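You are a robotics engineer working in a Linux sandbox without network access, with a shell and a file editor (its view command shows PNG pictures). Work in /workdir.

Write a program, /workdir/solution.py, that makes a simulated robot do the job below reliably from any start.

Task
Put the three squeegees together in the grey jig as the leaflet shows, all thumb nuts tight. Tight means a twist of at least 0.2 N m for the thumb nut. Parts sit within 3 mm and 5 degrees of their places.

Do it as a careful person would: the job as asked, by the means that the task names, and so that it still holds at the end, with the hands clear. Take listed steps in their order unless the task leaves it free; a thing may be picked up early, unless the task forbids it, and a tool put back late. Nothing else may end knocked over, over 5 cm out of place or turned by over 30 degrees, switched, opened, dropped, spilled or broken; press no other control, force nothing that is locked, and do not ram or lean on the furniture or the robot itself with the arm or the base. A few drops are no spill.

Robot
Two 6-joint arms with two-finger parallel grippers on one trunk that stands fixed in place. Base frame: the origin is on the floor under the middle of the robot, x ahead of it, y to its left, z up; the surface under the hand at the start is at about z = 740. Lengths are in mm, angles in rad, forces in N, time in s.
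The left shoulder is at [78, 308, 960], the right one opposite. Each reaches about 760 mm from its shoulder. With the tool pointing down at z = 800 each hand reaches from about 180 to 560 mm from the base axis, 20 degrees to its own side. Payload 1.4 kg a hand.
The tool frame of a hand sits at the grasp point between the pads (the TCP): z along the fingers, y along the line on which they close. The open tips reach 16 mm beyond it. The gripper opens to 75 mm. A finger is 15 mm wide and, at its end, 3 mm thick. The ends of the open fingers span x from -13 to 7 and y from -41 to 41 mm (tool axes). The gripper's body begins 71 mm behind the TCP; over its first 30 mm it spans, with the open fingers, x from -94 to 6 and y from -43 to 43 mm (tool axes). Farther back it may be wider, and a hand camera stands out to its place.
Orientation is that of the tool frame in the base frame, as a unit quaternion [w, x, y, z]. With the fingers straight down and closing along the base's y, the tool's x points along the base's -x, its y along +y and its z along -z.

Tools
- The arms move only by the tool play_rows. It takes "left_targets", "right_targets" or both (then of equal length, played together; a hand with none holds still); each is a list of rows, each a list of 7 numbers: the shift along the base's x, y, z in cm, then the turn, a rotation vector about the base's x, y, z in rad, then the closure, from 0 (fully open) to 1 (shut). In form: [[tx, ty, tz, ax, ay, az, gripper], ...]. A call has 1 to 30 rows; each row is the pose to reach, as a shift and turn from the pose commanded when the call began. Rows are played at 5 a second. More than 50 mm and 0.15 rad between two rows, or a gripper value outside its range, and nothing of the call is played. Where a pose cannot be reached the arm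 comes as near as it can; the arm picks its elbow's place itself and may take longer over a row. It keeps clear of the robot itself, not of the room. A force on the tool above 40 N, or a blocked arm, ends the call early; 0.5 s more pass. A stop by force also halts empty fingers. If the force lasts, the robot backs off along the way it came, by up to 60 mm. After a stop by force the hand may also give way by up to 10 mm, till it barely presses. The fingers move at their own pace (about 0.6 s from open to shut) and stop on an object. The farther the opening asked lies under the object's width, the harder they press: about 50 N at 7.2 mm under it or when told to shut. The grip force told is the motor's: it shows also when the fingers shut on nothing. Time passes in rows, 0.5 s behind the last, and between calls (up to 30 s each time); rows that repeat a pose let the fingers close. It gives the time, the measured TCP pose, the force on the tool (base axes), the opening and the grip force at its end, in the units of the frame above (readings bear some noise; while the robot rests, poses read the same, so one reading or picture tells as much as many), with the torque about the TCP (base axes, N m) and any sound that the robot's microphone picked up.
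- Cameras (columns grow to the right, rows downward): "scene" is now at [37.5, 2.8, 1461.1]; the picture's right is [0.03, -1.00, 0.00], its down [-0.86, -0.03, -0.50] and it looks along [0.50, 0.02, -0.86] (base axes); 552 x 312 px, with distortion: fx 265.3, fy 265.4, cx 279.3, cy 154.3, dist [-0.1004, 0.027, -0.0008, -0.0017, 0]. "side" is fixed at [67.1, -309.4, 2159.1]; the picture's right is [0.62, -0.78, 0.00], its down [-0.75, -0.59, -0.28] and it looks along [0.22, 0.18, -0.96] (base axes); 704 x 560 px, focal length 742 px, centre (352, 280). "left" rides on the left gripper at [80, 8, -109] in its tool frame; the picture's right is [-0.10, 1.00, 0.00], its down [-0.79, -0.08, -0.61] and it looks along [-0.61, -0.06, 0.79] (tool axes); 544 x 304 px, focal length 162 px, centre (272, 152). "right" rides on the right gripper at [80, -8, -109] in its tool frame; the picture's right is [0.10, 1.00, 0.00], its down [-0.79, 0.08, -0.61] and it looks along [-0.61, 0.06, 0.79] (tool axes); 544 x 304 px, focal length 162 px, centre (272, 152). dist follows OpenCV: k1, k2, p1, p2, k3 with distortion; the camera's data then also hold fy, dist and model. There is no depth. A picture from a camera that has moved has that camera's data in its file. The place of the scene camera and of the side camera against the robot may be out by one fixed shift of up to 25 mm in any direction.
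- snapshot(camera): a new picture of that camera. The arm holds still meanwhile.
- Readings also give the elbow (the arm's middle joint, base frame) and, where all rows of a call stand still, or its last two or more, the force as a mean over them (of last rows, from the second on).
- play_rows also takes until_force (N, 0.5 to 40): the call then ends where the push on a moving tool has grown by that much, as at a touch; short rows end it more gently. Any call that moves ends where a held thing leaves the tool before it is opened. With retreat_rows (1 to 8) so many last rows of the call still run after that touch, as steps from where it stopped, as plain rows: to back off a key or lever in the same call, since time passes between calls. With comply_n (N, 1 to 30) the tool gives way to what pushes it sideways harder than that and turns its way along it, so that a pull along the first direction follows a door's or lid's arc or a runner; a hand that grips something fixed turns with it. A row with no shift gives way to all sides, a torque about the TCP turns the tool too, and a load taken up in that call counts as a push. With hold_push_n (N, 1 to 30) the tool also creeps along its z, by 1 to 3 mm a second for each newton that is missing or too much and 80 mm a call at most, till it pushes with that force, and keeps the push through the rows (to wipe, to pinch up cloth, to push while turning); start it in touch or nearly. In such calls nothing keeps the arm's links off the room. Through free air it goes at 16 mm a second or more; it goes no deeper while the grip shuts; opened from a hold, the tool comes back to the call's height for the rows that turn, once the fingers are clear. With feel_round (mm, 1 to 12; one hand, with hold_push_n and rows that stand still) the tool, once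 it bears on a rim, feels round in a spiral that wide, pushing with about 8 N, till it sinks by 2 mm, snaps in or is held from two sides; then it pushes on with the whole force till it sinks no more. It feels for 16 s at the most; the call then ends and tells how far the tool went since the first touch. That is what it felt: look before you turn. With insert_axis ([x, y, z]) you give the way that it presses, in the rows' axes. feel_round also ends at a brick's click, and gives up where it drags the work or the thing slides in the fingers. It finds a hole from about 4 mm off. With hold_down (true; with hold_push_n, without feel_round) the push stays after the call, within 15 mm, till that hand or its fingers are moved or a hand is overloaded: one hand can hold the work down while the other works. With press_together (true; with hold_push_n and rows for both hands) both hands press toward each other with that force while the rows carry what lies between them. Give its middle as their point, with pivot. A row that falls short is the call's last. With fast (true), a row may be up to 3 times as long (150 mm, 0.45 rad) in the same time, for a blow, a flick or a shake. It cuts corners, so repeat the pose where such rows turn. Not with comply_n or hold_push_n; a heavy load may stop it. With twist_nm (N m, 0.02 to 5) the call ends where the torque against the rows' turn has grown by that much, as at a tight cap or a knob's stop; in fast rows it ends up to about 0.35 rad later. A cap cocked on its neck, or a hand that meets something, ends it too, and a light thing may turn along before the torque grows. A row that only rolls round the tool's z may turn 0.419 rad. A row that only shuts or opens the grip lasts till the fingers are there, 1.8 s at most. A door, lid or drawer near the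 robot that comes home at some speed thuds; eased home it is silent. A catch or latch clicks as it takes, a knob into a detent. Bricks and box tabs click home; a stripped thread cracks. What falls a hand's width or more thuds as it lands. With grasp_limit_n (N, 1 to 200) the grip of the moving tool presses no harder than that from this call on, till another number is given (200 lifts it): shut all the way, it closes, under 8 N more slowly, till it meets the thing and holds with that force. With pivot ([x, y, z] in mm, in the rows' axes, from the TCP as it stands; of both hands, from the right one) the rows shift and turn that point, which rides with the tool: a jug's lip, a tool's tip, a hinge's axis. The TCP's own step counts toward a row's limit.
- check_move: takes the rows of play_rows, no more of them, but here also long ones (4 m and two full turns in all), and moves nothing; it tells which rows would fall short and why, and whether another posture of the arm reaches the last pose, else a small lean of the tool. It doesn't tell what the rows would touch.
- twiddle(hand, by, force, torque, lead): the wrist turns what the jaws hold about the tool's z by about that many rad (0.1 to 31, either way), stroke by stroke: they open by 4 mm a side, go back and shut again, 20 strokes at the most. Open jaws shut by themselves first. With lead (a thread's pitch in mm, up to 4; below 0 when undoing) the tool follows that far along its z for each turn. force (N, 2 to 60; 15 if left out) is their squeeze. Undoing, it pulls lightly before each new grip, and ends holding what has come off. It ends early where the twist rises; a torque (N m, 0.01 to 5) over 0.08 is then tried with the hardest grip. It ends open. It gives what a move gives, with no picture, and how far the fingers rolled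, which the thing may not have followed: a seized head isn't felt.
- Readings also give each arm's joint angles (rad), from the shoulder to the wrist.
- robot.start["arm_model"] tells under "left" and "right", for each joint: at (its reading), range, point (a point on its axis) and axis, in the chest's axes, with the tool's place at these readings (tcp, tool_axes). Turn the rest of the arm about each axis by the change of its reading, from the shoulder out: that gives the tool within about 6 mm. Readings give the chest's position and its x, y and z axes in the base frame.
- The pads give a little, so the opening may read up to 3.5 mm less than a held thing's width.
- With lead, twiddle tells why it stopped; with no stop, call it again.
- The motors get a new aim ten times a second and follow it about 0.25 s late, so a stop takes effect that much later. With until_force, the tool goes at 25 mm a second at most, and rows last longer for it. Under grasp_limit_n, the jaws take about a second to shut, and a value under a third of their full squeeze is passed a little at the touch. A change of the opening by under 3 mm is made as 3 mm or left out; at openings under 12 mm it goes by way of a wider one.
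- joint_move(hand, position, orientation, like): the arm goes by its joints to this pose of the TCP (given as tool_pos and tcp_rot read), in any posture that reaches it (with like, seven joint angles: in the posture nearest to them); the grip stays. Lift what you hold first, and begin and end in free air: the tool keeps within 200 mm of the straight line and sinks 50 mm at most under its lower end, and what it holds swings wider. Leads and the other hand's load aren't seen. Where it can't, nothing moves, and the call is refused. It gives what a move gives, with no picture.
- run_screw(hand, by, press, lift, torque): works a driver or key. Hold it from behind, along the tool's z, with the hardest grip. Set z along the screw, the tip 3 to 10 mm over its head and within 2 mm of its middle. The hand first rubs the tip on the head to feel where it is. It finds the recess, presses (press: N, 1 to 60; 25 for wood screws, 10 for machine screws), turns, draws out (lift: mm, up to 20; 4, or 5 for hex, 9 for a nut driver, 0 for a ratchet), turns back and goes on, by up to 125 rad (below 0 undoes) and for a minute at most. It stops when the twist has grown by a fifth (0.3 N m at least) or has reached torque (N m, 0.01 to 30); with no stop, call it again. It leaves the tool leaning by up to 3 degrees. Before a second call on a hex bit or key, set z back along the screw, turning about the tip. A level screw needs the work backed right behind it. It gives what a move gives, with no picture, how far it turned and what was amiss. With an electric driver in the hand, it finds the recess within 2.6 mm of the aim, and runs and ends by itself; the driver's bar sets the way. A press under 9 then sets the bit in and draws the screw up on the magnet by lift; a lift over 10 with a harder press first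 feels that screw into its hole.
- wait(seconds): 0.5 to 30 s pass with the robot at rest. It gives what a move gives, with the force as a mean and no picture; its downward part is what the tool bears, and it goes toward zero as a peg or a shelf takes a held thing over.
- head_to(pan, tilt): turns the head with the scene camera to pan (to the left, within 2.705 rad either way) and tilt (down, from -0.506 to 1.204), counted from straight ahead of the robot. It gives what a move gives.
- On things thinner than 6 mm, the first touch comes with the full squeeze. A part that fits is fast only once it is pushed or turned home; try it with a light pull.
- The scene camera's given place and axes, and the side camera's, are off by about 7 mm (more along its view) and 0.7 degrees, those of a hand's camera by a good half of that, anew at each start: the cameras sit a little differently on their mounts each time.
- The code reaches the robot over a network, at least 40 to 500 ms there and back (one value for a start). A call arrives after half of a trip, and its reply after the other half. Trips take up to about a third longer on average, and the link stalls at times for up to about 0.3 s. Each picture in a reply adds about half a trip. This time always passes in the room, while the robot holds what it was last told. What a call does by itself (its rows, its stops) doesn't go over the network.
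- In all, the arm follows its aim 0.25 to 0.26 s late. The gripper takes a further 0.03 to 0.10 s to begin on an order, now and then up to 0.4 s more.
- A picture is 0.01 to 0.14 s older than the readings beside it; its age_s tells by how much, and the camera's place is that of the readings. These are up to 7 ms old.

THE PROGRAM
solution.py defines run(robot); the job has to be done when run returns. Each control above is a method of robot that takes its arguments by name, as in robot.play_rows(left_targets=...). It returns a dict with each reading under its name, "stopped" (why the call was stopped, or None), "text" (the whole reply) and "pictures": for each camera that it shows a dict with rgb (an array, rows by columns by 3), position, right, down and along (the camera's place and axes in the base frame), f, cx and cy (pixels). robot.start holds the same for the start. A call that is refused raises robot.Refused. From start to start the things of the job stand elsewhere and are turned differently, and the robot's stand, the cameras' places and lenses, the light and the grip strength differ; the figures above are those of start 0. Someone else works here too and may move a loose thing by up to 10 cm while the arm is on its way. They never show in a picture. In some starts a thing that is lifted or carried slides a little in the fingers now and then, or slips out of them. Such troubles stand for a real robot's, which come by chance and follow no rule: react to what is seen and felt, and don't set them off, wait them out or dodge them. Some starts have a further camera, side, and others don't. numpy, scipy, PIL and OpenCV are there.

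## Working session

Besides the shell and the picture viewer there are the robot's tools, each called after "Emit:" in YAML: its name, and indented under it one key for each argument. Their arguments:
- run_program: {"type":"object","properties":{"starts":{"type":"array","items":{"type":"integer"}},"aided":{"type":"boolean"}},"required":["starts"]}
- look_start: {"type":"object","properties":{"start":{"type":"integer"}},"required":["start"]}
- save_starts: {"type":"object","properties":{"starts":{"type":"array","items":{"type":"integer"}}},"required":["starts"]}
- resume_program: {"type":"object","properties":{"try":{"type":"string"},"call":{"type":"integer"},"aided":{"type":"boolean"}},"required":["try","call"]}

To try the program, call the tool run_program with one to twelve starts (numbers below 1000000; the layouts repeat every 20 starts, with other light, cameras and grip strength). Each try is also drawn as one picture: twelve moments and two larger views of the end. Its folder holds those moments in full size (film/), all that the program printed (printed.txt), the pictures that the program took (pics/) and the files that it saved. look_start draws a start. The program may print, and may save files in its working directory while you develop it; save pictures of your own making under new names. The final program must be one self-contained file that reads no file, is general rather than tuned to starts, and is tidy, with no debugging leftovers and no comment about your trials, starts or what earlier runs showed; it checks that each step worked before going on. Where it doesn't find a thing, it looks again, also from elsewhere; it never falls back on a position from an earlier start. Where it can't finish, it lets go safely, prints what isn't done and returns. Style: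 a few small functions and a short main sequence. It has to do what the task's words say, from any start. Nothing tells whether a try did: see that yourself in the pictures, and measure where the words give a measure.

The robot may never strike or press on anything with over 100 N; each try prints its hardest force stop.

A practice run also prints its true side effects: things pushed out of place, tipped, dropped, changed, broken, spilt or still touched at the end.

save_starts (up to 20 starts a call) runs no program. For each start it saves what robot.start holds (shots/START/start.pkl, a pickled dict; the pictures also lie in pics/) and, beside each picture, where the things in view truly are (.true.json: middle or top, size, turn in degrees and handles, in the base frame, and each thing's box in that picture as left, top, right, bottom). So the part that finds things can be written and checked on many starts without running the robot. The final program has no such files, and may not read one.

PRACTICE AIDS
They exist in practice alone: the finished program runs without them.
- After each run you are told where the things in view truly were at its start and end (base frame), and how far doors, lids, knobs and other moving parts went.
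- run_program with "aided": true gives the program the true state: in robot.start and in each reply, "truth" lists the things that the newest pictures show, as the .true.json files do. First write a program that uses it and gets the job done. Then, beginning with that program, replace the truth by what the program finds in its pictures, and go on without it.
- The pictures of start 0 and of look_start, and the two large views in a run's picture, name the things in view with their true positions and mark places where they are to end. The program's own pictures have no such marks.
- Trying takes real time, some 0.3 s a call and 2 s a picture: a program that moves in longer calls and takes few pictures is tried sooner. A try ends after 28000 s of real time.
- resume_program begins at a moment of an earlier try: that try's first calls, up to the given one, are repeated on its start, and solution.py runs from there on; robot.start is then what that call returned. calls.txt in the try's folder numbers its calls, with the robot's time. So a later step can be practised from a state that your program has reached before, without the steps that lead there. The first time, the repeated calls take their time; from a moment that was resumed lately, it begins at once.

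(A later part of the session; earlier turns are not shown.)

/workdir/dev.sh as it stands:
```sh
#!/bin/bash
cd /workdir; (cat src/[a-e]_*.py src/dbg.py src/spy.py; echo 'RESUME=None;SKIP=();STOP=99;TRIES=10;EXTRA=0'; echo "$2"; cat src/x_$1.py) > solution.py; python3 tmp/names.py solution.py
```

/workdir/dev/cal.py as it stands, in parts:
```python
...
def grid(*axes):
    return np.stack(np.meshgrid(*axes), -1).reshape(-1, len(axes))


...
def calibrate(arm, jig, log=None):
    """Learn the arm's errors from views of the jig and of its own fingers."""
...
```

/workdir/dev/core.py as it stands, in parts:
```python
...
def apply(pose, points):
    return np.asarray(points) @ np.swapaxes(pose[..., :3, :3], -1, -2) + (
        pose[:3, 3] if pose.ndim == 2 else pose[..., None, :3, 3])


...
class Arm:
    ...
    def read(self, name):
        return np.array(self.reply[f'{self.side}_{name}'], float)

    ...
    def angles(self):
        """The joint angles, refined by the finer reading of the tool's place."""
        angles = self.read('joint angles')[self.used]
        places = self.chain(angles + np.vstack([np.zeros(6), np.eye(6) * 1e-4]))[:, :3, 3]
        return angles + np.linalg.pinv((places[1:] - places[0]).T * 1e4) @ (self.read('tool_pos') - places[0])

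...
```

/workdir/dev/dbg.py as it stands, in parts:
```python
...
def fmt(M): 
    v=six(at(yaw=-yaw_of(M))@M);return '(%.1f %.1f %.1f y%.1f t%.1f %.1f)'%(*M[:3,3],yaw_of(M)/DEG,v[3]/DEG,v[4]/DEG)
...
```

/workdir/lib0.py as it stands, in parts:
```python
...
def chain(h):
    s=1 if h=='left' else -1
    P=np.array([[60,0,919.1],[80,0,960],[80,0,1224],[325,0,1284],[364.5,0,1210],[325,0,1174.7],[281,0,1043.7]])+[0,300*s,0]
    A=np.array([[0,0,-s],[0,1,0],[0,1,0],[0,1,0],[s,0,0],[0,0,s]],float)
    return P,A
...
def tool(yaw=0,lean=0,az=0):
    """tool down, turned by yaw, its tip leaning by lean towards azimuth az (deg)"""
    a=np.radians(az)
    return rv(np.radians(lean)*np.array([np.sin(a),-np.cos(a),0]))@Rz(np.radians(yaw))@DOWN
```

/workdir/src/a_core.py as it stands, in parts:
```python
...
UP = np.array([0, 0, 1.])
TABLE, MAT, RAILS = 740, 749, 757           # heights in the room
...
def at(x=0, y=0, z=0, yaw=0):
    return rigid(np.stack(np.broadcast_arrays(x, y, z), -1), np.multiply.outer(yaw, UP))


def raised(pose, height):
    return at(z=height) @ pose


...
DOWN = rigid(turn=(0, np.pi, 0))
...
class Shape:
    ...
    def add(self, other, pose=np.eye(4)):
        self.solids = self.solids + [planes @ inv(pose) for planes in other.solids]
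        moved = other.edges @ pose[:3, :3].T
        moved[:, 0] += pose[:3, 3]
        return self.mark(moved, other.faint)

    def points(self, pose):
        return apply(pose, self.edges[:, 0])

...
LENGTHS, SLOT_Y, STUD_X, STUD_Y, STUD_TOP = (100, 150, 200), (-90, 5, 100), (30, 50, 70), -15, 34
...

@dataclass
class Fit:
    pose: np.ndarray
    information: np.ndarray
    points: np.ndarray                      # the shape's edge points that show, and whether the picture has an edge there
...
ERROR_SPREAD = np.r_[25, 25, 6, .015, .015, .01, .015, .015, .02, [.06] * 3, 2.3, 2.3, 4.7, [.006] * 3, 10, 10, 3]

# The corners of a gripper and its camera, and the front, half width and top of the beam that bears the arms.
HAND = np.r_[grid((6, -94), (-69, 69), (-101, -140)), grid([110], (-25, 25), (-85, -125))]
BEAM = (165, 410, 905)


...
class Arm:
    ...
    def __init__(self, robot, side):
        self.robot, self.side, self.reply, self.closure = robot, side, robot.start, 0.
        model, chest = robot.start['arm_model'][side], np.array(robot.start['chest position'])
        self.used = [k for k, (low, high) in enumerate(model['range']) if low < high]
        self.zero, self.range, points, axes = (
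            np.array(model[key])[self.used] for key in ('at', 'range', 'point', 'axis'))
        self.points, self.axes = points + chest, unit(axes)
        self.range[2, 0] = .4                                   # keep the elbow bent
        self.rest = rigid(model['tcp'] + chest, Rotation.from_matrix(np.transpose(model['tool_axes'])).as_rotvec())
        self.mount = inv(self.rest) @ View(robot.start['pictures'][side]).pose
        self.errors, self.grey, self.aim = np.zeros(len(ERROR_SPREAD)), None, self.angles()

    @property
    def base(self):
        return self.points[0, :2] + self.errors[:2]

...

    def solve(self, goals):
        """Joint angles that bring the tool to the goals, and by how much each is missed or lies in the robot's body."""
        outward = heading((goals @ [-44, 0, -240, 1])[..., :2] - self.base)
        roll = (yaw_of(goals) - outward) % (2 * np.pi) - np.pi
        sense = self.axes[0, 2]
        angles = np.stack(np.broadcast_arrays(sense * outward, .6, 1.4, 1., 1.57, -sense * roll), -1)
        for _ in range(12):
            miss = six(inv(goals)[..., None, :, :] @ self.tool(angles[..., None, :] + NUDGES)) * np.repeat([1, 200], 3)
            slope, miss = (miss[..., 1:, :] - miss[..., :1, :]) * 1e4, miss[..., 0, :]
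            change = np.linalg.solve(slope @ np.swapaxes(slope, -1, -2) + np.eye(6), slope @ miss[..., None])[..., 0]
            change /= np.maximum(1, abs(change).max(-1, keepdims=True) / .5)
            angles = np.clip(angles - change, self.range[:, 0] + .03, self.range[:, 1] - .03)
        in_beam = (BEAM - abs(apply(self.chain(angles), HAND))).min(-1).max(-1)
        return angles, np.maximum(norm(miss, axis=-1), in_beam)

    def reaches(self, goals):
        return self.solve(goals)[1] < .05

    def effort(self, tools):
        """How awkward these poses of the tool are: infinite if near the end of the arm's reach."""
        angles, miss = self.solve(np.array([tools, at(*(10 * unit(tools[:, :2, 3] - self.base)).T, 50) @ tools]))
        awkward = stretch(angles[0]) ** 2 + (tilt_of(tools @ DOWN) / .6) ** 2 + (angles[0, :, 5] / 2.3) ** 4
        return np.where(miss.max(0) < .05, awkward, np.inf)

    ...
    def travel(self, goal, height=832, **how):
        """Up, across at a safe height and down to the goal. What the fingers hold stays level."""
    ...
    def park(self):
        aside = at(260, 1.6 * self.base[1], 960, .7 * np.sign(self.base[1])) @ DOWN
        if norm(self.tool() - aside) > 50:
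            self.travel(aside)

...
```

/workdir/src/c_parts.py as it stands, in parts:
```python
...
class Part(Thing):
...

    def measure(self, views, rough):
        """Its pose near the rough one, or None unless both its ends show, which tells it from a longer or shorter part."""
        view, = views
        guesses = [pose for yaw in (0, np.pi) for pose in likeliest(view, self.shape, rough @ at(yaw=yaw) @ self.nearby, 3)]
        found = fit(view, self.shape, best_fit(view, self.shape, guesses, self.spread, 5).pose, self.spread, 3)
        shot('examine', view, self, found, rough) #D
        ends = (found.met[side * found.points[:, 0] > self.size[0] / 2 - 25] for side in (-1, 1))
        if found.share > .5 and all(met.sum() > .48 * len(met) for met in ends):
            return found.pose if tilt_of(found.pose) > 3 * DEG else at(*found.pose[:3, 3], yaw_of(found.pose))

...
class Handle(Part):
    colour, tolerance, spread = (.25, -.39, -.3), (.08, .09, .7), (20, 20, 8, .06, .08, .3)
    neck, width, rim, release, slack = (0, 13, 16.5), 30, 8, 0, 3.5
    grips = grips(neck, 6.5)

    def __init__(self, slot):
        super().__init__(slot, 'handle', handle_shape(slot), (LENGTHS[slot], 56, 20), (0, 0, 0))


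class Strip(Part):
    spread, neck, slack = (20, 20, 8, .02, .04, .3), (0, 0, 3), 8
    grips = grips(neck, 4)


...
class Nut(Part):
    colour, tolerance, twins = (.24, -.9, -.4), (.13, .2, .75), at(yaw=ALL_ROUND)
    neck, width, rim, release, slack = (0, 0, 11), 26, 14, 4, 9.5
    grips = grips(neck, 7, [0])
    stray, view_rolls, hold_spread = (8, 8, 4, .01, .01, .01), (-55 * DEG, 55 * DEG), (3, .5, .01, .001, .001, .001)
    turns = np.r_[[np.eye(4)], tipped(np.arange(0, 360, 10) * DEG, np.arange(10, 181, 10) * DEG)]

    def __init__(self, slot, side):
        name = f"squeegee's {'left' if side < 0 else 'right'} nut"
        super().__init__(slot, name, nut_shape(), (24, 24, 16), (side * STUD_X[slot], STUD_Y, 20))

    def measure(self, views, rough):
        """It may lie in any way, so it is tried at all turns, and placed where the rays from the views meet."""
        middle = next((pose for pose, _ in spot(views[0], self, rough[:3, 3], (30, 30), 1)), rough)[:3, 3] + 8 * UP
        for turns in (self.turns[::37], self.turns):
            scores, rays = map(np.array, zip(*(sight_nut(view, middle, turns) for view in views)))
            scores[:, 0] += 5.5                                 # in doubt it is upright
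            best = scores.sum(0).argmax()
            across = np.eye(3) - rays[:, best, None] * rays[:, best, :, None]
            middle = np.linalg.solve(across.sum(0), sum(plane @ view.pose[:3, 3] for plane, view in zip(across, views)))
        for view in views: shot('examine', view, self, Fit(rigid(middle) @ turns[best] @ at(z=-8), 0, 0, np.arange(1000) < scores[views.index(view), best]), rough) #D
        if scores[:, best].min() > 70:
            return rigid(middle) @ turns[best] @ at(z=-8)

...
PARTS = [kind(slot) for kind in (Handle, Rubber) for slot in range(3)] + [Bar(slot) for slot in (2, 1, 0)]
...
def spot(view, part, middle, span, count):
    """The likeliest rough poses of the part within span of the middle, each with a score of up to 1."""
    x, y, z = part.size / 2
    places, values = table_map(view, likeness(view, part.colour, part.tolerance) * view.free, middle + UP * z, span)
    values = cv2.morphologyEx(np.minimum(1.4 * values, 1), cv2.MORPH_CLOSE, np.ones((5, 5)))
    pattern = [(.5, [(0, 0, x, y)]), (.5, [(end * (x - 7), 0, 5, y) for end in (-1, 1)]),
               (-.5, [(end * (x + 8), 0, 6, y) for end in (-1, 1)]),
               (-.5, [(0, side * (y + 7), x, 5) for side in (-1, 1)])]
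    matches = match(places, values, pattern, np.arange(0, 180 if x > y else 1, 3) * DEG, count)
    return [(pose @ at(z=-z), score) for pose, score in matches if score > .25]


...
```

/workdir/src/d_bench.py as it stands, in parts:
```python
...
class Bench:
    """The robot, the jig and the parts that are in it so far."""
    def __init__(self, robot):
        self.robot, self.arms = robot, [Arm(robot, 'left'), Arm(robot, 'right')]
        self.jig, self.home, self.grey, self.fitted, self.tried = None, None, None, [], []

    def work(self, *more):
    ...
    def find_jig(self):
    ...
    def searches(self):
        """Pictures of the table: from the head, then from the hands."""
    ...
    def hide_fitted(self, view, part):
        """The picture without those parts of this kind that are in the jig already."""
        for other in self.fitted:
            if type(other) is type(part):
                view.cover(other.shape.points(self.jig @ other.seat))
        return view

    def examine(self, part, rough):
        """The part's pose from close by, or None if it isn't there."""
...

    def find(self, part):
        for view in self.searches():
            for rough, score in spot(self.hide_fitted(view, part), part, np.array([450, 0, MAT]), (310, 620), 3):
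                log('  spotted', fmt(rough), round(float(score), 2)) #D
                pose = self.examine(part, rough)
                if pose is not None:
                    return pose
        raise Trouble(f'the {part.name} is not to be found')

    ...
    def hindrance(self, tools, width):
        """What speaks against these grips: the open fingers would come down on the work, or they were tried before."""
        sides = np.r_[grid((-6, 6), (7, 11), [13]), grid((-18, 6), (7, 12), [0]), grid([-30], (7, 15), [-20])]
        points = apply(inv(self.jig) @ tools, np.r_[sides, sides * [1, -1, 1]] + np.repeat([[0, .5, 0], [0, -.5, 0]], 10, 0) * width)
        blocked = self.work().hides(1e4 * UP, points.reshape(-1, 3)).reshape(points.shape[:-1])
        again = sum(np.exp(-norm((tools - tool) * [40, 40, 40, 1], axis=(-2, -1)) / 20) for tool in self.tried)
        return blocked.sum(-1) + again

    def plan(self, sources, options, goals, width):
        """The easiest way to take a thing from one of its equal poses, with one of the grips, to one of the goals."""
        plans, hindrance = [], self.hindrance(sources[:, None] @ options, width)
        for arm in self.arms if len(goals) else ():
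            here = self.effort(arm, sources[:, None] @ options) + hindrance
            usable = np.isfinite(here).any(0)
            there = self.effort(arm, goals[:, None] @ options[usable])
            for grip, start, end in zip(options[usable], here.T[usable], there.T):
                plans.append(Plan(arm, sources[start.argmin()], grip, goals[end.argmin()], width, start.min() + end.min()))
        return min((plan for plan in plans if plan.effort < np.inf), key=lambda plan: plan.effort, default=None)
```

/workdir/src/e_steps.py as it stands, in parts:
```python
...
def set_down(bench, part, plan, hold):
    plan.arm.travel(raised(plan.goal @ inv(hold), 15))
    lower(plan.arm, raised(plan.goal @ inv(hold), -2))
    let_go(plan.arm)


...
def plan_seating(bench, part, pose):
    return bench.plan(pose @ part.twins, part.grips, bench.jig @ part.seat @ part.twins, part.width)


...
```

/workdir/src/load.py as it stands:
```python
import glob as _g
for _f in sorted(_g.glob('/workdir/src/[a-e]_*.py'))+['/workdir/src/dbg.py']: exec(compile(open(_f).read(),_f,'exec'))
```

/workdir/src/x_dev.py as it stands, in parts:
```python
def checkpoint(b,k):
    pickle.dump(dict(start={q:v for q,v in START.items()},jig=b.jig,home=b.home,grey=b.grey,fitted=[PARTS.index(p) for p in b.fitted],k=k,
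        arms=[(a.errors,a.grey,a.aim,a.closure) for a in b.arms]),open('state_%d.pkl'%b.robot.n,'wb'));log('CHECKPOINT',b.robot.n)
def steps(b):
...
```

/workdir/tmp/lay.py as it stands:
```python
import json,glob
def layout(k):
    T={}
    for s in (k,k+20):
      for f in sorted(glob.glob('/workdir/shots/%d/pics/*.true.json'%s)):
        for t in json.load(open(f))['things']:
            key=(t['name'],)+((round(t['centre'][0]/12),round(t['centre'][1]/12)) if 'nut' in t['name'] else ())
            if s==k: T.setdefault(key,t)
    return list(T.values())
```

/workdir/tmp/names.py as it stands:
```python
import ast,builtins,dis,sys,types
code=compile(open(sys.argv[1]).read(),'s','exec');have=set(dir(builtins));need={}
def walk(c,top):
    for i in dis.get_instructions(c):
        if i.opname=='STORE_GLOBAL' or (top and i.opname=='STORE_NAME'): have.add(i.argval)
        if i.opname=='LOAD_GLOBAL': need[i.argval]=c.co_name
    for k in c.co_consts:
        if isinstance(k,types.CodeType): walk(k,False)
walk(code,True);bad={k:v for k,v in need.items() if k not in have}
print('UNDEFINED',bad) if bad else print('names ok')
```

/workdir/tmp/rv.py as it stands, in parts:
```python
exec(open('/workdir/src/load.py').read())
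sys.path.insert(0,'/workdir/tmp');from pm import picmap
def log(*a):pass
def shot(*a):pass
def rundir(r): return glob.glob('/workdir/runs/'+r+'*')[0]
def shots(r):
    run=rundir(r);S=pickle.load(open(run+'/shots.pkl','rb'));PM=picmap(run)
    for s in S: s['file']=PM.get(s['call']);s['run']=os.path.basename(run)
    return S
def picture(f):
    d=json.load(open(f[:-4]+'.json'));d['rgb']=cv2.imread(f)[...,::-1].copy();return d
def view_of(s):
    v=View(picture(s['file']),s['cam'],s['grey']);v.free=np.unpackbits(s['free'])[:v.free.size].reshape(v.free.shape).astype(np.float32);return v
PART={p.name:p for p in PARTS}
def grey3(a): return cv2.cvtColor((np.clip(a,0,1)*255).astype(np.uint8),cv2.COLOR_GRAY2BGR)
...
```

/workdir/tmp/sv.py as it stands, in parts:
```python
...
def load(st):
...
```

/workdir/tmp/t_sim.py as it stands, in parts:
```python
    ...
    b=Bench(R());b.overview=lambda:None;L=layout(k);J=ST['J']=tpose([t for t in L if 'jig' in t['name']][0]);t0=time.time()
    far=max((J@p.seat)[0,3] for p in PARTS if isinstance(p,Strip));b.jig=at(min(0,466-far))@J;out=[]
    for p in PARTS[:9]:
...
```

```bash
cd /workdir && cp -r src dev/src_039 && cat > tmp/ed.py <<'E'
def sub(f,a,b,n=1):
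    p='/workdir/src/'+f+'.py';s=open(p).read();assert s.count(a)==n,(f,a,s.count(a));open(p,'w').write(s.replace(a,b))
E
cat > tmp/e1.py <<'E'
from ed import sub
sub('a_core','''# The corners of a gripper and its camera, and the front, half width and top of the beam that bears the arms.
HAND = np.r_[grid((6, -94), (-69, 69), (-101, -140)), grid([110], (-25, 25), (-85, -125))]
BEAM = (165, 410, 905)
''','''# A hand with its camera and wrist, as balls; the front, half width and top of the beam that bears the arms.
HAND = np.array([(x, side * y, z) for side in (-1, 1) for x, y, z in (
    (-7, 10, 0), (-18, 25, -33), (-9, 29, -55), (-79, 28, -60), (-70, 35, -130), (85, 4, -122), (-44, 0, -240))])
BEAM, BALL_RADIUS, COLUMN_RADIUS = (160, 431, 856), 30, 56
''')
sub('a_core','''        self.errors, self.grey, self.aim = np.zeros(len(ERROR_SPREAD)), None, self.angles()
''','''        self.errors, self.grey, self.wall, self.aim = np.zeros(len(ERROR_SPREAD)), None, np.inf, self.angles()
''')
sub('a_core','''    def solve(self, goals):
        """Joint angles that bring the tool to the goals, and by how much each is missed or lies in the robot's body."""
''','''    def clearance(self, angles):
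        """How far the hand keeps from the beam, from the arm's own column and from the wall on its left."""
        balls = apply(self.chain(angles), HAND)
        beam = norm(np.maximum(abs(balls) - BEAM, 0), axis=-1)
        column = norm((balls - self.points[0])[..., :2], axis=-1) - COLUMN_RADIUS
        wall = self.wall - apply(self.tool(angles), HAND)[..., 1]
        return np.min([beam, column, wall], (0, -1)) - BALL_RADIUS

    def solve(self, goals):
        """Joint angles that bring the tool to the goals, and by how much each is missed or lacks clearance."""
''')
sub('a_core','''        in_beam = (BEAM - abs(apply(self.chain(angles), HAND))).min(-1).max(-1)
        return angles, np.maximum(norm(miss, axis=-1), in_beam)
''','''        return angles, np.maximum(norm(miss, axis=-1), -self.clearance(angles))
''')
sub('a_core','aside = at(260, 1.6 * self.base[1], 960, .7 * np.sign(self.base[1])) @ DOWN','aside = at(260, self.base[1] + 145 * np.sign(self.base[1]), 960) @ DOWN')
sub('d_bench','''        self.jig, self.home, self.grey, self.fitted, self.tried = None, None, None, [], []
''','''        self.jig, self.home, self.grey, self.fitted, self.tried, self.carried = None, None, None, [], [], {}
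''')
sub('d_bench','''    def find(self, part):
        for view in self.searches():
            for rough, score in spot(self.hide_fitted(view, part), part, np.array([450, 0, MAT]), (310, 620), 3):
                log('  spotted', fmt(rough), round(float(score), 2)) #D
                pose = self.examine(part, rough)
                if pose is not None:
                    return pose
        raise''','''    def candidates(self, part):
        """Rough poses at which the part may lie, beginning with where it was last carried to."""
        if part in self.carried:
            yield self.carried.pop(part)
        for view in self.searches():
            yield from spot(self.hide_fitted(view, part), part, np.array([450, 0, MAT]), (310, 660), 3)

    def find(self, part):
        for rough in self.candidates(part):
            log('  spotted', fmt(rough)) #D
            if (pose := self.examine(part, rough)) is not None:
                return pose
        raise''')
sub('c_parts','''    """The likeliest rough poses of the part within span of the middle, each with a score of up to 1."""''','''    """The likeliest rough poses of the part within span of the middle."""''')
sub('c_parts','return [(pose @ at(z=-z), score) for pose, score in matches if score > .25]','return [pose @ at(z=-z) for pose, score in matches if score > .25]')
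sub('c_parts','middle = next((pose for pose, _ in spot(views[0], self, rough[:3, 3], (30, 30), 1)), rough)[:3, 3] + 8 * UP','middle = [*spot(views[0], self, rough[:3, 3], (30, 30), 1), rough][0][:3, 3] + 8 * UP')
sub('d_bench','''        again = sum(np.exp(-norm((tools - tool) * [40, 40, 40, 1], axis=(-2, -1)) / 20) for tool in self.tried)
''','''        again = sum(np.exp(-norm((tools - tool) * scale, axis=(-2, -1))) for tool in self.tried for scale in LIKENESS)
''')
sub('d_bench','''

@dataclass
class Plan:''','''LIKENESS = [(0, 0, 0, .1), (2, 2, 2, .05)]  # how fast two grips cease to be alike: by their places, and by their axes too


@dataclass
class Plan:''')
sub('d_bench','plans, hindrance = [], self.hindrance(sources[:, None] @ options, width)','plans, hindrance = [], self.hindrance(sources[:, None] @ options, width) + abs(options[:, 0, 3]) / 40')
sub('c_parts','''    neck, width, rim, release, slack = (0, 13, 16.5), 30, 8, 0, 3.5
    grips = grips(neck, 6.5)
''','''    neck, depth, width, rim, release, slack = (0, 13, 16.5), 6.5, 30, 8, 0, 3.5
''')
sub('c_parts','''    spread, neck, slack = (20, 20, 8, .02, .04, .3), (0, 0, 3), 8
    grips = grips(neck, 4)
''','''    spread, neck, depth, slack = (20, 20, 8, .02, .04, .3), (0, 0, 3), 4, 8
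''')
sub('c_parts','''    neck, width, rim, release, slack = (0, 0, 11), 26, 14, 4, 9.5
    grips = grips(neck, 7, [0])
''','''    neck, depth, width, rim, release, slack = (0, 0, 11), 7, 26, 14, 4, 9.5
''')
sub('c_parts','''    def measure(self, views, rough):
        """Its pose near''','''    def grips(self):
        """At its middle or, short of the studs, to either side of it."""
        aside = max(STUD_X[self.slot] - 32, 0)
        return np.concatenate([grips(np.add(self.neck, (x, 0, 0)), self.depth) for x in {-aside, 0, aside}])

    def measure(self, views, rough):
        """Its pose near''')
sub('c_parts','''    def measure(self, views, rough):
        """It may lie''','''    def grips(self):
        return grips(self.neck, self.depth, [0])

    def measure(self, views, rough):
        """It may lie''')
sub('e_steps','part.grips,','part.grips(),');
import re
p='/workdir/src/e_steps.py' 
E
sed -i "s/^sub('e_steps','part.grips,','part.grips(),');/sub('e_steps','part.grips','part.grips()',3)/; /^import re/d; /^p=/d" tmp/e1.py
cat >> tmp/e1.py <<'E'
sub('e_steps','''def set_down(bench, part, plan, hold):
''','''def set_down(bench, part, plan, hold):
    bench.carried[part] = plan.goal
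''')
sub('e_steps','''    arm.travel(raised(plan.goal @ inv(hold), part.rim + 14))
''','''    arm.travel(raised(plan.goal @ inv(hold), part.rim + 14))
    bench.carried[part] = plan.goal
''')
sub('e_steps','''    stroke = stroke[arm.reaches(at(*place) @ stroke)]
    if len(stroke) < 15:''','''    reached = arm.reaches(at(*place) @ stroke)
    stretches = np.cumsum(~reached)
    stroke = stroke[reached & (stretches == np.bincount(stretches, reached).argmax())]
    if len(stroke) < 10:''')
sub('e_steps','''    jig = bench.find_jig()
    return calibrate(''','''    jig = bench.find_jig()
    arm.wall = min(arm.wall, jig[1, 3] + WALL)
    return calibrate(''')
sub('e_steps','''TIGHT = .35 ''','''WALL = 570                                  # the table ends at a wall, a little over so far to the left of the jig
TIGHT = .35 ''')
sub('e_steps',"if across < 3 and height < part.rim - 4:","if across < 3 and height < (part.rim + part.release) / 2 - .3:")
E
cd tmp && python3 e1.py && cd .. && cat > tmp/t_nutreach.py <<'E'
exec(open('/workdir/tmp/rv.py').read())
class R: start=pickle.load(open('/workdir/shots/0/start.pkl','rb'))
b=Bench(R());b.jig=at(375,0,740,-np.pi/2);b.arms[0].wall=570;n=PARTS[9];a=b.arms[0]
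xs=[185,195,205,215,225,240,300,400,500,560,600,640]
print('   ',*['%4d'%x for x in xs])
for y in (150,220,280,320,380,440,480,510,530,550):
    o=[]
    for x in xs:
        T=(at(x,y,740)@n.twins)[:,None]@n.grips();e=b.effort(a,T);i=np.unravel_index(e.argmin(),e.shape);o.append('%4.1f'%e.min())
    print(y,*o)
E
python3 tmp/t_nutreach.py
```

```text
     185  195  205  215  225  240  300  400  500  560  600  640
150  0.0  0.0  0.0  0.0  0.0  0.0  0.0  0.0  0.0  0.2  0.5  0.8
220  0.0  0.0  0.0  0.0  0.0  0.0  0.0  0.0  0.0  0.1  0.3  0.8
280  0.3  0.1  0.0  0.0  0.0  0.0  0.0  0.0  0.0  0.1  0.3  0.6
320  0.3  0.1  0.0  0.0  0.0  0.0  0.0  0.0  0.0  0.1  0.3  0.6
380  0.0  0.0  0.0  0.0  0.0  0.0  0.0  0.0  0.0  0.1  0.3  0.8
440  0.0  0.0  0.0  0.0  0.0  0.0  0.0  0.0  0.0  0.2  0.4  0.8
480  0.0  0.0  0.0  0.0  0.0  0.0  0.0  0.0  0.0  0.2  0.5  inf
510  0.2  0.2  0.2  0.2  0.2  0.2  0.2  0.2  0.8  1.1  1.3  inf
530  inf  inf  inf  inf  inf  inf  inf  inf  inf  inf  inf  inf
550  inf  inf  inf  inf  inf  inf  inf  inf  inf  inf  inf  inf
```

```bash
cd /workdir && cat > tmp/e2.py <<'E'
from ed import sub
sub('e_steps',"height < (part.rim + part.release) / 2 - .3:","height < part.entered:")
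sub('c_parts',"neck, depth, width, rim, release, slack = (0, 13, 16.5), 6.5, 30, 8, 0, 3.5","neck, depth, width = (0, 13, 16.5), 6.5, 30\n    rim, entered, release, slack = 8, 4, 0, 3.5")
sub('c_parts',"tolerance, width, rim, release = (.13, .2, .5), 42, 26, 13.5","tolerance, width = (.13, .2, .5), 42\n    rim, entered, release, slack = 26, 22, 13.5, 8")
sub('c_parts',"spread, neck, depth, slack = (20, 20, 8, .02, .04, .3), (0, 0, 3), 4, 8","spread, neck, depth = (20, 20, 8, .02, .04, .3), (0, 0, 3), 4")
sub('c_parts',"colour, tolerance, twins = (0, 0, .25), (.1, .1, .17), at(yaw=[0, np.pi])\n    width, rim, release = 22, 19, 6.5","colour, tolerance, twins, width = (0, 0, .25), (.1, .1, .17), at(yaw=[0, np.pi]), 22\n    rim, entered, release, slack = 19, 15, 6.5, 8")
sub('c_parts',"neck, depth, width, rim, release, slack = (0, 0, 11), 7, 26, 14, 4, 9.5","neck, depth, width = (0, 0, 11), 7, 26\n    rim, entered, release, slack = 14, 8.6, 4, 9.5")
sub('c_parts','''it is taken at its neck, with width between the fingers; twins are the turns
    at which it looks the same; it rests at rim above its seat if it misses the way in, is let go at release above
    it, and then seems to be no more than slack above it."""''','''the fingers take its width at the neck, and reach depth past that; twins are the
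    turns at which it looks the same. Of its heights above the seat, rim is where it rests if it misses the way in, it
    is in from entered on, it is lowered to release, and after that it seems to be no higher than slack."""''')
E
cd tmp && python3 e2.py && cd .. && sed -i 's/b.jig=at(min(0,466-far))@J;out=\[\]/b.jig=J;b.jig=at(-overreach(b,Bar(1)))@J;b.arms[0].wall=J[1,3]+570;out=[]/' tmp/t_sim.py && (python3 tmp/t_sim.py 0 1 2 3 4 5 6 7 8 9 > tmp/o1 & python3 tmp/t_sim.py 10 11 12 13 14 15 16 17 18 19 > tmp/o2; wait; cat tmp/o1 tmp/o2)
```

```text
0 375 lh:stop6(2.4)>1.5l lr:pull80/l25>0.3r 4s
1 375 lh:stop30(3.0)>0.3l lr:pull72/l15>0.8r 4s
2 375 lh:1.5l lr:1.5r 2s
3 375 lh:stop6(3.3)>0.4l lr:pull80/l25>1.5r lb:1.9r 3s
4 375 lh:stop6(2.8)>0.4l lr:pull80/l25>1.6r lb:2.0r 4s
5 355 lh:stop6(2.8)>0.1l sr:stop42(0.4)>2.5r mr:pull55/l15>0.9r lr:pull80/l25>0.4r 4s
6 375 lh:stop6(2.0)>0.8l lr:pull65/l15>0.3r 4s
7 375 mh:stop30(1.5)>0.2l lh:stop6(3.3)>0.8l lr:pull80/l25>0.4r 4s
8 375 lh:stop6(2.0)>1.5l lr:pull80/l15>0.3r 3s
9 375 2s
10 375 lh:stop6(2.8)>0.4l mr:pull71/l15>0.2r lr:pull80/l30>pull64/l15>0.7r 5s
11 375 lh:pull80/l35>stop6(2.8)>0.2l mr:1.5r lr:pull80/l25>1.5r lb:1.9r 4s
12 375 lh:pull80/l25>0.5l lr:pull80/l20>1.5r lb:1.9r 4s
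13 375 sh:stop30(0.2)>0.2l lh:stop6(2.5)>0.8l lr:pull80/l25>0.4r 3s
14 375 lh:stop6(2.8)>0.8l lr:pull80/l25>0.4r 3s
15 375 lh:stop6(2.4)>0.8l lr:pull80/l25>0.4r 4s
16 375 lh:stop6(2.8)>1.5l lr:pull80/l25>0.3r 4s
17 375 lh:stop30(2.7)>0.8l mr:pull62/l15>0.2r lr:pull80/l30>pull56/l10>0.4r 5s
18 375 lh:stop6(3.3)>1.8l lr:pull65/l15>0.3r 4s
19 375 lh:stop6(1.9)>1.5l lr:pull77/l15>0.3r 4s
```

```bash
cd /workdir && sed -i 's/arms=\[(a.errors,a.grey,a.aim,a.closure) for/walls=[a.wall for a in b.arms],arms=[(a.errors,a.grey,a.aim,a.closure) for/; s/^        for a,s in zip(b.arms,st\[.arms.\]).*/&;a.wall=st.get("walls",[st["home"][1,3]+570])[0]/' src/x_dev.py && ./dev.sh dev 'SKIP=(5,8,9,13,15,17,19);STOP=20;TRIES=4' && grep -n wall src/x_dev.py | cut -c1-200
```

```text
names ok
3:        walls=[a.wall for a in b.arms],arms=[(a.errors,a.grey,a.aim,a.closure) for a in b.arms]),open('state_%d.pkl'%b.robot.n,'wb'));log('CHECKPOINT',b.robot.n)
16:        for a,s in zip(b.arms,st['arms']): a.errors,a.grey,a.aim,a.closure=s;a.reply=now;a.wall=st.get("walls",[st["home"][1,3]+570])[0]
```

Emit:
run_program:
  starts: [311,313,310,303,318,309]

```text
start 311: the program ran to its end; ended at 1005 s after 548 calls; force stops 0; side effects: none; picture: runs/043_start311/film.png
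truly, at the start (base frame, mm): squeegee jig middle [500.0, 100.0, 752.0], turned -90.0 degrees; long squeegee handle middle [671.0, 477.0, 766.0], turned 100.0 degrees; orange squeegee rubber middle [639.0, -196.0, 760.0], turned -90.0 degrees; long clamp bar middle [436.0, -195.0, 759.0], turned -90.0 degrees; medium squeegee handle middle [539.0, 405.0, 766.0], turned -92.0 degrees; green squeegee rubber middle [571.0, -196.0, 760.0], turned -90.0 degrees; medium clamp bar middle [386.0, -194.0, 759.0], turned -90.0 degrees; short squeegee handle middle [367.0, 392.0, 766.0], turned -106.0 degrees; blue squeegee rubber middle [503.0, -195.0, 760.0], turned -90.0 degrees; short clamp bar middle [336.0, -194.0, 759.0], turned -90.0 degrees; thumb nut middle [448.0, 260.0, 748.0], turned 17.0 degrees; thumb nut middle [371.0, 520.0, 757.0], turned 94.0 degrees; thumb nut middle [512.0, 267.0, 753.0], turned 177.0 degrees; thumb nut middle [438.0, 518.0, 757.0], turned -96.0 degrees; thumb nut middle [331.0, 289.0, 757.0], turned 62.0 degrees; thumb nut middle [607.0, 319.0, 757.0], turned -91.0 degrees
truly, at the end (base frame, mm): squeegee jig middle [379.0, 93.0, 751.0], turned -93.0 degrees; long squeegee handle middle [671.0, 477.0, 766.0], turned 100.0 degrees; orange squeegee rubber middle [639.0, -196.0, 760.0], turned -90.0 degrees; long clamp bar middle [436.0, -195.0, 759.0], turned -90.0 degrees; medium squeegee handle middle [385.0, 92.0, 772.0], turned -93.0 degrees; green squeegee rubber middle [361.0, 93.0, 767.0], turned -93.0 degrees; medium clamp bar middle [370.0, 93.0, 773.0], turned -93.0 degrees; short squeegee handle middle [290.0, 98.0, 771.0], turned -93.0 degrees; blue squeegee rubber middle [266.0, 98.0, 766.0], turned -94.0 degrees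; short clamp bar middle [275.0, 98.0, 772.0], turned -93.0 degrees; thumb nut middle [273.0, 68.0, 789.0], turned -36.0 degrees; thumb nut middle [367.0, 527.0, 757.0], turned 93.0 degrees; thumb nut middle [512.0, 267.0, 753.0], turned 177.0 degrees; thumb nut middle [438.0, 518.0, 757.0], turned -96.0 degrees; thumb nut middle [276.0, 128.0, 789.0], turned 29.0 degrees; thumb nut middle [607.0, 319.0, 757.0], turned -91.0 degrees
NOT DONE the medium squeegee's left nut does not show in the fingers
real 1030 cpu 97

start 313: the program ran to its end; ended at 681 s after 466 calls; force stops 0; side effects: none; picture: runs/043_start313/film.png
truly, at the start (base frame, mm): squeegee jig middle [500.0, 0.0, 752.0], turned -90.0 degrees; long squeegee handle middle [630.0, 311.0, 766.0], turned -86.0 degrees; orange squeegee rubber middle [637.0, -319.0, 760.0], turned -93.0 degrees; long clamp bar middle [434.0, -308.0, 759.0], turned -93.0 degrees; medium squeegee handle middle [543.0, 305.0, 766.0], turned -86.0 degrees; green squeegee rubber middle [569.0, -315.0, 760.0], turned -93.0 degrees; medium clamp bar middle [384.0, -306.0, 759.0], turned -93.0 degrees; short squeegee handle middle [445.0, 335.0, 766.0], turned 171.0 degrees; blue squeegee rubber middle [501.0, -312.0, 760.0], turned -93.0 degrees; short clamp bar middle [334.0, -303.0, 759.0], turned -93.0 degrees; thumb nut middle [447.0, 444.0, 753.0], turned 4.0 degrees; thumb nut middle [454.0, 263.0, 757.0], turned -2.0 degrees; thumb nut middle [378.0, 401.0, 757.0], turned 109.0 degrees; thumb nut middle [434.0, 206.0, 757.0], turned -89.0 degrees; thumb nut middle [558.0, 187.0, 757.0], turned -62.0 degrees; thumb nut middle [360.0, 183.0, 757.0], turned 103.0 degrees
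truly, at the end (base frame, mm): squeegee jig middle [370.0, 3.0, 751.0], turned -89.0 degrees; long squeegee handle middle [630.0, 311.0, 766.0], turned -86.0 degrees; orange squeegee rubber middle [637.0, -319.0, 760.0], turned -93.0 degrees; long clamp bar middle [434.0, -308.0, 759.0], turned -93.0 degrees; medium squeegee handle middle [376.0, 3.0, 772.0], turned -89.0 degrees; green squeegee rubber middle [352.0, 1.0, 767.0], turned -89.0 degrees; medium clamp bar middle [361.0, 2.0, 773.0], turned -89.0 degrees; short squeegee handle middle [280.0, 0.0, 771.0], turned -88.0 degrees; blue squeegee rubber middle [257.0, 0.0, 766.0], turned -88.0 degrees; short clamp bar middle [266.0, -1.0, 772.0], turned -88.0 degrees; thumb nut middle [447.0, 444.0, 753.0], turned 4.0 degrees; thumb nut middle [454.0, 263.0, 757.0], turned -2.0 degrees; thumb nut middle [378.0, 401.0, 757.0], turned 109.0 degrees; thumb nut middle [434.0, 206.0, 757.0], turned -89.0 degrees; thumb nut middle [558.0, 187.0, 757.0], turned -62.0 degrees; thumb nut middle [363.0, 185.0, 757.0], turned 104.0 degrees
NOT DONE the short squeegee's left nut does not show in the fingers
real 739 cpu 93

start 310: the program ran to its end; ended at 797 s after 608 calls; force stops 0; side effects: none; picture: runs/043_start310/film.png
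truly, at the start (base frame, mm): squeegee jig middle [500.0, 50.0, 752.0], turned -90.0 degrees; long squeegee handle middle [634.0, 415.0, 766.0], turned -87.0 degrees; orange squeegee rubber middle [655.0, -234.0, 760.0], turned -90.0 degrees; long clamp bar middle [452.0, -232.0, 759.0], turned -90.0 degrees; medium squeegee handle middle [547.0, 410.0, 766.0], turned -87.0 degrees; green squeegee rubber middle [587.0, -233.0, 760.0], turned -90.0 degrees; medium clamp bar middle [402.0, -232.0, 759.0], turned -90.0 degrees; short squeegee handle middle [460.0, 405.0, 766.0], turned -87.0 degrees; blue squeegee rubber middle [519.0, -233.0, 760.0], turned -90.0 degrees; short clamp bar middle [352.0, -232.0, 759.0], turned -90.0 degrees; thumb nut middle [484.0, 225.0, 748.0], turned -67.0 degrees; thumb nut middle [458.0, 294.0, 757.0], turned -64.0 degrees; thumb nut middle [386.0, 340.0, 757.0], turned 44.0 degrees; thumb nut middle [322.0, 289.0, 752.0], turned 133.0 degrees; thumb nut middle [585.0, 305.0, 757.0], turned -86.0 degrees; thumb nut middle [331.0, 452.0, 757.0], turned -123.0 degrees
truly, at the end (base frame, mm): squeegee jig middle [376.0, 45.0, 751.0], turned -93.0 degrees; long squeegee handle middle [634.0, 415.0, 766.0], turned -87.0 degrees; orange squeegee rubber middle [655.0, -234.0, 760.0], turned -90.0 degrees; long clamp bar middle [452.0, -232.0, 759.0], turned -90.0 degrees; medium squeegee handle middle [381.0, 44.0, 772.0], turned -93.0 degrees; green squeegee rubber middle [357.0, 45.0, 767.0], turned -93.0 degrees; medium clamp bar middle [366.0, 44.0, 773.0], turned -93.0 degrees; short squeegee handle middle [286.0, 50.0, 771.0], turned -93.0 degrees; blue squeegee rubber middle [261.0, 50.0, 766.0], turned -92.0 degrees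; short clamp bar middle [270.0, 50.0, 772.0], turned -93.0 degrees; thumb nut middle [272.0, 80.0, 789.0], turned -99.0 degrees; thumb nut middle [455.0, 305.0, 757.0], turned -68.0 degrees; thumb nut middle [386.0, 340.0, 757.0], turned 44.0 degrees; thumb nut middle [322.0, 289.0, 752.0], turned 133.0 degrees; thumb nut middle [585.0, 305.0, 757.0], turned -86.0 degrees; thumb nut middle [331.0, 452.0, 757.0], turned -123.0 degrees
NOT DONE the short squeegee's right nut does not go into its place
real 988 cpu 99

start 303: the program ran to its end; ended at 857 s after 562 calls; force stops 0; side effects: none; picture: runs/043_start303/film.png
truly, at the start (base frame, mm): squeegee jig middle [500.0, 100.0, 752.0], turned -90.0 degrees; long squeegee handle middle [662.0, 469.0, 766.0], turned -90.0 degrees; orange squeegee rubber middle [633.0, -184.0, 760.0], turned -91.0 degrees; long clamp bar middle [431.0, -179.0, 759.0], turned -91.0 degrees; medium squeegee handle middle [542.0, 388.0, 766.0], turned -91.0 degrees; green squeegee rubber middle [565.0, -183.0, 760.0], turned -91.0 degrees; medium clamp bar middle [381.0, -178.0, 759.0], turned -91.0 degrees; short squeegee handle middle [455.0, 389.0, 766.0], turned -91.0 degrees; blue squeegee rubber middle [497.0, -181.0, 760.0], turned -91.0 degrees; short clamp bar middle [331.0, -177.0, 759.0], turned -91.0 degrees; thumb nut middle [307.0, 465.0, 753.0], turned -91.0 degrees; thumb nut middle [421.0, 287.0, 757.0], turned -28.0 degrees; thumb nut middle [584.0, 520.0, 752.0], turned -178.0 degrees; thumb nut middle [505.0, 511.0, 757.0], turned -25.0 degrees; thumb nut middle [421.0, 511.0, 757.0], turned 80.0 degrees; thumb nut middle [336.0, 332.0, 757.0], turned -81.0 degrees
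truly, at the end (base frame, mm): squeegee jig middle [384.0, 96.0, 751.0], turned -93.0 degrees; long squeegee handle middle [662.0, 469.0, 766.0], turned -90.0 degrees; orange squeegee rubber middle [633.0, -184.0, 760.0], turned -91.0 degrees; long clamp bar middle [430.0, -179.0, 759.0], turned -91.0 degrees; medium squeegee handle middle [389.0, 96.0, 772.0], turned -93.0 degrees; green squeegee rubber middle [365.0, 96.0, 767.0], turned -92.0 degrees; medium clamp bar middle [375.0, 96.0, 773.0], turned -92.0 degrees; short squeegee handle middle [295.0, 99.0, 771.0], turned -93.0 degrees; blue squeegee rubber middle [271.0, 100.0, 766.0], turned -93.0 degrees; short clamp bar middle [280.0, 99.0, 772.0], turned -93.0 degrees; thumb nut middle [307.0, 465.0, 753.0], turned -91.0 degrees; thumb nut middle [376.0, 146.0, 790.0], turned -101.0 degrees; thumb nut middle [584.0, 520.0, 752.0], turned -178.0 degrees; thumb nut middle [281.0, 130.0, 789.0], turned -119.0 degrees; thumb nut middle [278.0, 70.0, 789.0], turned 68.0 degrees; thumb nut middle [372.0, 46.0, 790.0], turned -112.0 degrees
real 954 cpu 111

start 318: the program ran to its end; ended at 830 s after 562 calls; force stops 0; side effects: none; picture: runs/043_start318/film.png
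truly, at the start (base frame, mm): squeegee jig middle [450.0, -50.0, 752.0], turned -90.0 degrees; long squeegee handle middle [639.0, 297.0, 763.0], turned 93.0 degrees; orange squeegee rubber middle [584.0, -338.0, 760.0], turned -93.0 degrees; long clamp bar middle [382.0, -327.0, 759.0], turned -93.0 degrees; medium squeegee handle middle [498.0, 245.0, 766.0], turned -90.0 degrees; green squeegee rubber middle [516.0, -334.0, 760.0], turned -93.0 degrees; medium clamp bar middle [332.0, -324.0, 759.0], turned -93.0 degrees; short squeegee handle middle [411.0, 245.0, 766.0], turned -90.0 degrees; blue squeegee rubber middle [448.0, -331.0, 760.0], turned -93.0 degrees; short clamp bar middle [282.0, -322.0, 759.0], turned -93.0 degrees; thumb nut middle [477.0, 356.0, 757.0], turned -171.0 degrees; thumb nut middle [430.0, 328.0, 757.0], turned 71.0 degrees; thumb nut middle [266.0, 202.0, 752.0], turned 149.0 degrees; thumb nut middle [376.0, 361.0, 757.0], turned -8.0 degrees; thumb nut middle [297.0, 315.0, 757.0], turned -172.0 degrees; thumb nut middle [314.0, 390.0, 753.0], turned 180.0 degrees
truly, at the end (base frame, mm): squeegee jig middle [381.0, -46.0, 752.0], turned -88.0 degrees; long squeegee handle middle [640.0, 297.0, 763.0], turned 93.0 degrees; orange squeegee rubber middle [584.0, -338.0, 760.0], turned -93.0 degrees; long clamp bar middle [382.0, -327.0, 759.0], turned -93.0 degrees; medium squeegee handle middle [387.0, -46.0, 773.0], turned -88.0 degrees; green squeegee rubber middle [363.0, -47.0, 768.0], turned -87.0 degrees; medium clamp bar middle [372.0, -46.0, 774.0], turned 92.0 degrees; short squeegee handle middle [292.0, -50.0, 773.0], turned -88.0 degrees; blue squeegee rubber middle [268.0, -51.0, 768.0], turned -88.0 degrees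; short clamp bar middle [277.0, -51.0, 774.0], turned 92.0 degrees; thumb nut middle [374.0, -96.0, 791.0], turned 86.0 degrees; thumb nut middle [430.0, 328.0, 757.0], turned 71.0 degrees; thumb nut middle [266.0, 202.0, 752.0], turned 150.0 degrees; thumb nut middle [278.0, -80.0, 791.0], turned -97.0 degrees; thumb nut middle [370.0, 3.0, 791.0], turned 59.0 degrees; thumb nut middle [275.0, -20.0, 791.0], turned 30.0 degrees
real 933 cpu 127

start 309: the program ran to its end; ended at 677 s after 389 calls; force stops 0; side effects: none; picture: runs/043_start309/film.png
truly, at the start (base frame, mm): squeegee jig middle [400.0, 0.0, 752.0], turned -90.0 degrees; long squeegee handle middle [548.0, 328.0, 766.0], turned -87.0 degrees; orange squeegee rubber middle [544.0, -301.0, 760.0], turned -90.0 degrees; long clamp bar middle [341.0, -301.0, 759.0], turned -90.0 degrees; medium squeegee handle middle [448.0, 299.0, 766.0], turned -87.0 degrees; green squeegee rubber middle [476.0, -301.0, 760.0], turned -90.0 degrees; medium clamp bar middle [291.0, -301.0, 759.0], turned -90.0 degrees; short squeegee handle middle [361.0, 294.0, 766.0], turned -87.0 degrees; blue squeegee rubber middle [408.0, -301.0, 760.0], turned -90.0 degrees; short clamp bar middle [241.0, -301.0, 759.0], turned -90.0 degrees; thumb nut middle [308.0, 209.0, 757.0], turned -73.0 degrees; thumb nut middle [209.0, 402.0, 751.0], turned -26.0 degrees; thumb nut middle [407.0, 432.0, 750.0], turned 36.0 degrees; thumb nut middle [389.0, 209.0, 757.0], turned -154.0 degrees; thumb nut middle [209.0, 330.0, 753.0], turned -86.0 degrees; thumb nut middle [221.0, 216.0, 752.0], turned -24.0 degrees
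truly, at the end (base frame, mm): squeegee jig middle [379.0, -3.0, 752.0], turned -91.0 degrees; long squeegee handle middle [548.0, 328.0, 766.0], turned -87.0 degrees; orange squeegee rubber middle [544.0, -301.0, 760.0], turned -90.0 degrees; long clamp bar middle [341.0, -301.0, 759.0], turned -90.0 degrees; medium squeegee handle middle [385.0, -4.0, 773.0], turned -91.0 degrees; green squeegee rubber middle [361.0, -3.0, 768.0], turned -91.0 degrees; medium clamp bar middle [370.0, -4.0, 774.0], turned 89.0 degrees; short squeegee handle middle [290.0, -2.0, 773.0], turned -91.0 degrees; blue squeegee rubber middle [266.0, -2.0, 768.0], turned -91.0 degrees; short clamp bar middle [275.0, -2.0, 774.0], turned 89.0 degrees; thumb nut middle [308.0, 209.0, 757.0], turned -73.0 degrees; thumb nut middle [209.0, 402.0, 751.0], turned -26.0 degrees; thumb nut middle [407.0, 432.0, 750.0], turned 36.0 degrees; thumb nut middle [389.0, 209.0, 757.0], turned -154.0 degrees; thumb nut middle [313.0, 275.0, 762.0], turned -101.0 degrees; thumb nut middle [221.0, 216.0, 752.0], turned -24.0 degrees
NOT DONE the short squeegee's left nut is not where it was
real 695 cpu 109
```

```bash
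cd /workdir && python3 tmp/rep.py 043 | cut -c1-130; grep -h "hold.*nut" runs/043_start313/log.txt | head -12; python3 tmp/sh.py 043_start313 hold n=nut k=4 c=4 r=40 max=8
```

```text
043_start303 steps 18 stopovers 0 pulls 0 hops 0 last: place medium right nut
    [283 place short left nut] the short squeegee's left nut does not show in the fingers
    [363 place short right nut] the short squeegee's right nut does not show in the fingers
    [417 place medium left nut] the medium squeegee's left nut does not show in the fingers
043_start309 steps 15 stopovers 0 pulls 0 hops 0 last: place short left nut
    [184 place medium rubber] STOP 201 stopped in row 5 (right hand): the held thing left the tool; the c
    [184 place medium rubber] stopped in row 5 (right hand): the held thing left the tool; the commanded pose is now the measured 
    [301 place short left nut] the short squeegee's left nut is not where it was
    [301 place short left nut] TEXT  left hand : row  (row : the arm would meet the robot's body; short by
043_start310 steps 16 stopovers 0 pulls 0 hops 0 last: place short right nut
    [345 place short right nut] the short squeegee's right nut does not show in the fingers
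    [345 place short right nut] the short squeegee's right nut does not go into its place
    [345 place short right nut] the short squeegee's right nut does not show in the fingers
    [345 place short right nut] the short squeegee's right nut does not go into its place
043_start311 steps 17 stopovers 0 pulls 0 hops 0 last: place medium left nut
    [71 fetch_jig] STOP 101 stopped in row 1 (left hand): the held thing left the tool; the co
    [71 fetch_jig] stopped in row 1 (left hand): the held thing left the tool; the commanded pose is now the measured one
    [450 place medium left nut] the medium squeegee's left nut does not show in the fingers
043_start313 steps 17 stopovers 0 pulls 0 hops 0 last: place short left nut
    [71 fetch_jig] STOP 97 stopped in row 1 (left hand): the held thing left the tool; the com
    [71 fetch_jig] stopped in row 1 (left hand): the held thing left the tool; the commanded pose is now the measured one
    [364 place short left nut] the short squeegee's left nut does not show in the fingers
043_start318 steps 18 stopovers 0 pulls 0 hops 0 last: place medium right nut
    [444 place medium left nut] the medium squeegee's left nut does not show in the fingers
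    [504 place medium right nut] STOP 521 stopped in row 4 (left hand): the held thing left the tool; the co
    [504 place medium right nut] stopped in row 4 (left hand): the held thing left the tool; the commanded pose is now the measure
   ~386 hold short squeegee's left nut 0.44 [-0.1 -0.2 -0.0 | 0.0 0.0 0.0] 
   ~392 hold short squeegee's left nut 0.0 [-1.0 -0.0 -0.0 | 0.0 0.0 0.0] 
   ~416 hold short squeegee's left nut 0.0 [0.2 0.3 -0.0 | -0.0 0.0 0.0] 
   ~438 hold short squeegee's left nut 0.0 [-0.2 0.2 -0.0 | -0.0 0.0 0.0] 
   ~460 hold short squeegee's left nut 0.0 [-1.9 0.1 -0.0 | -0.0 0.0 0.0] 
8
```

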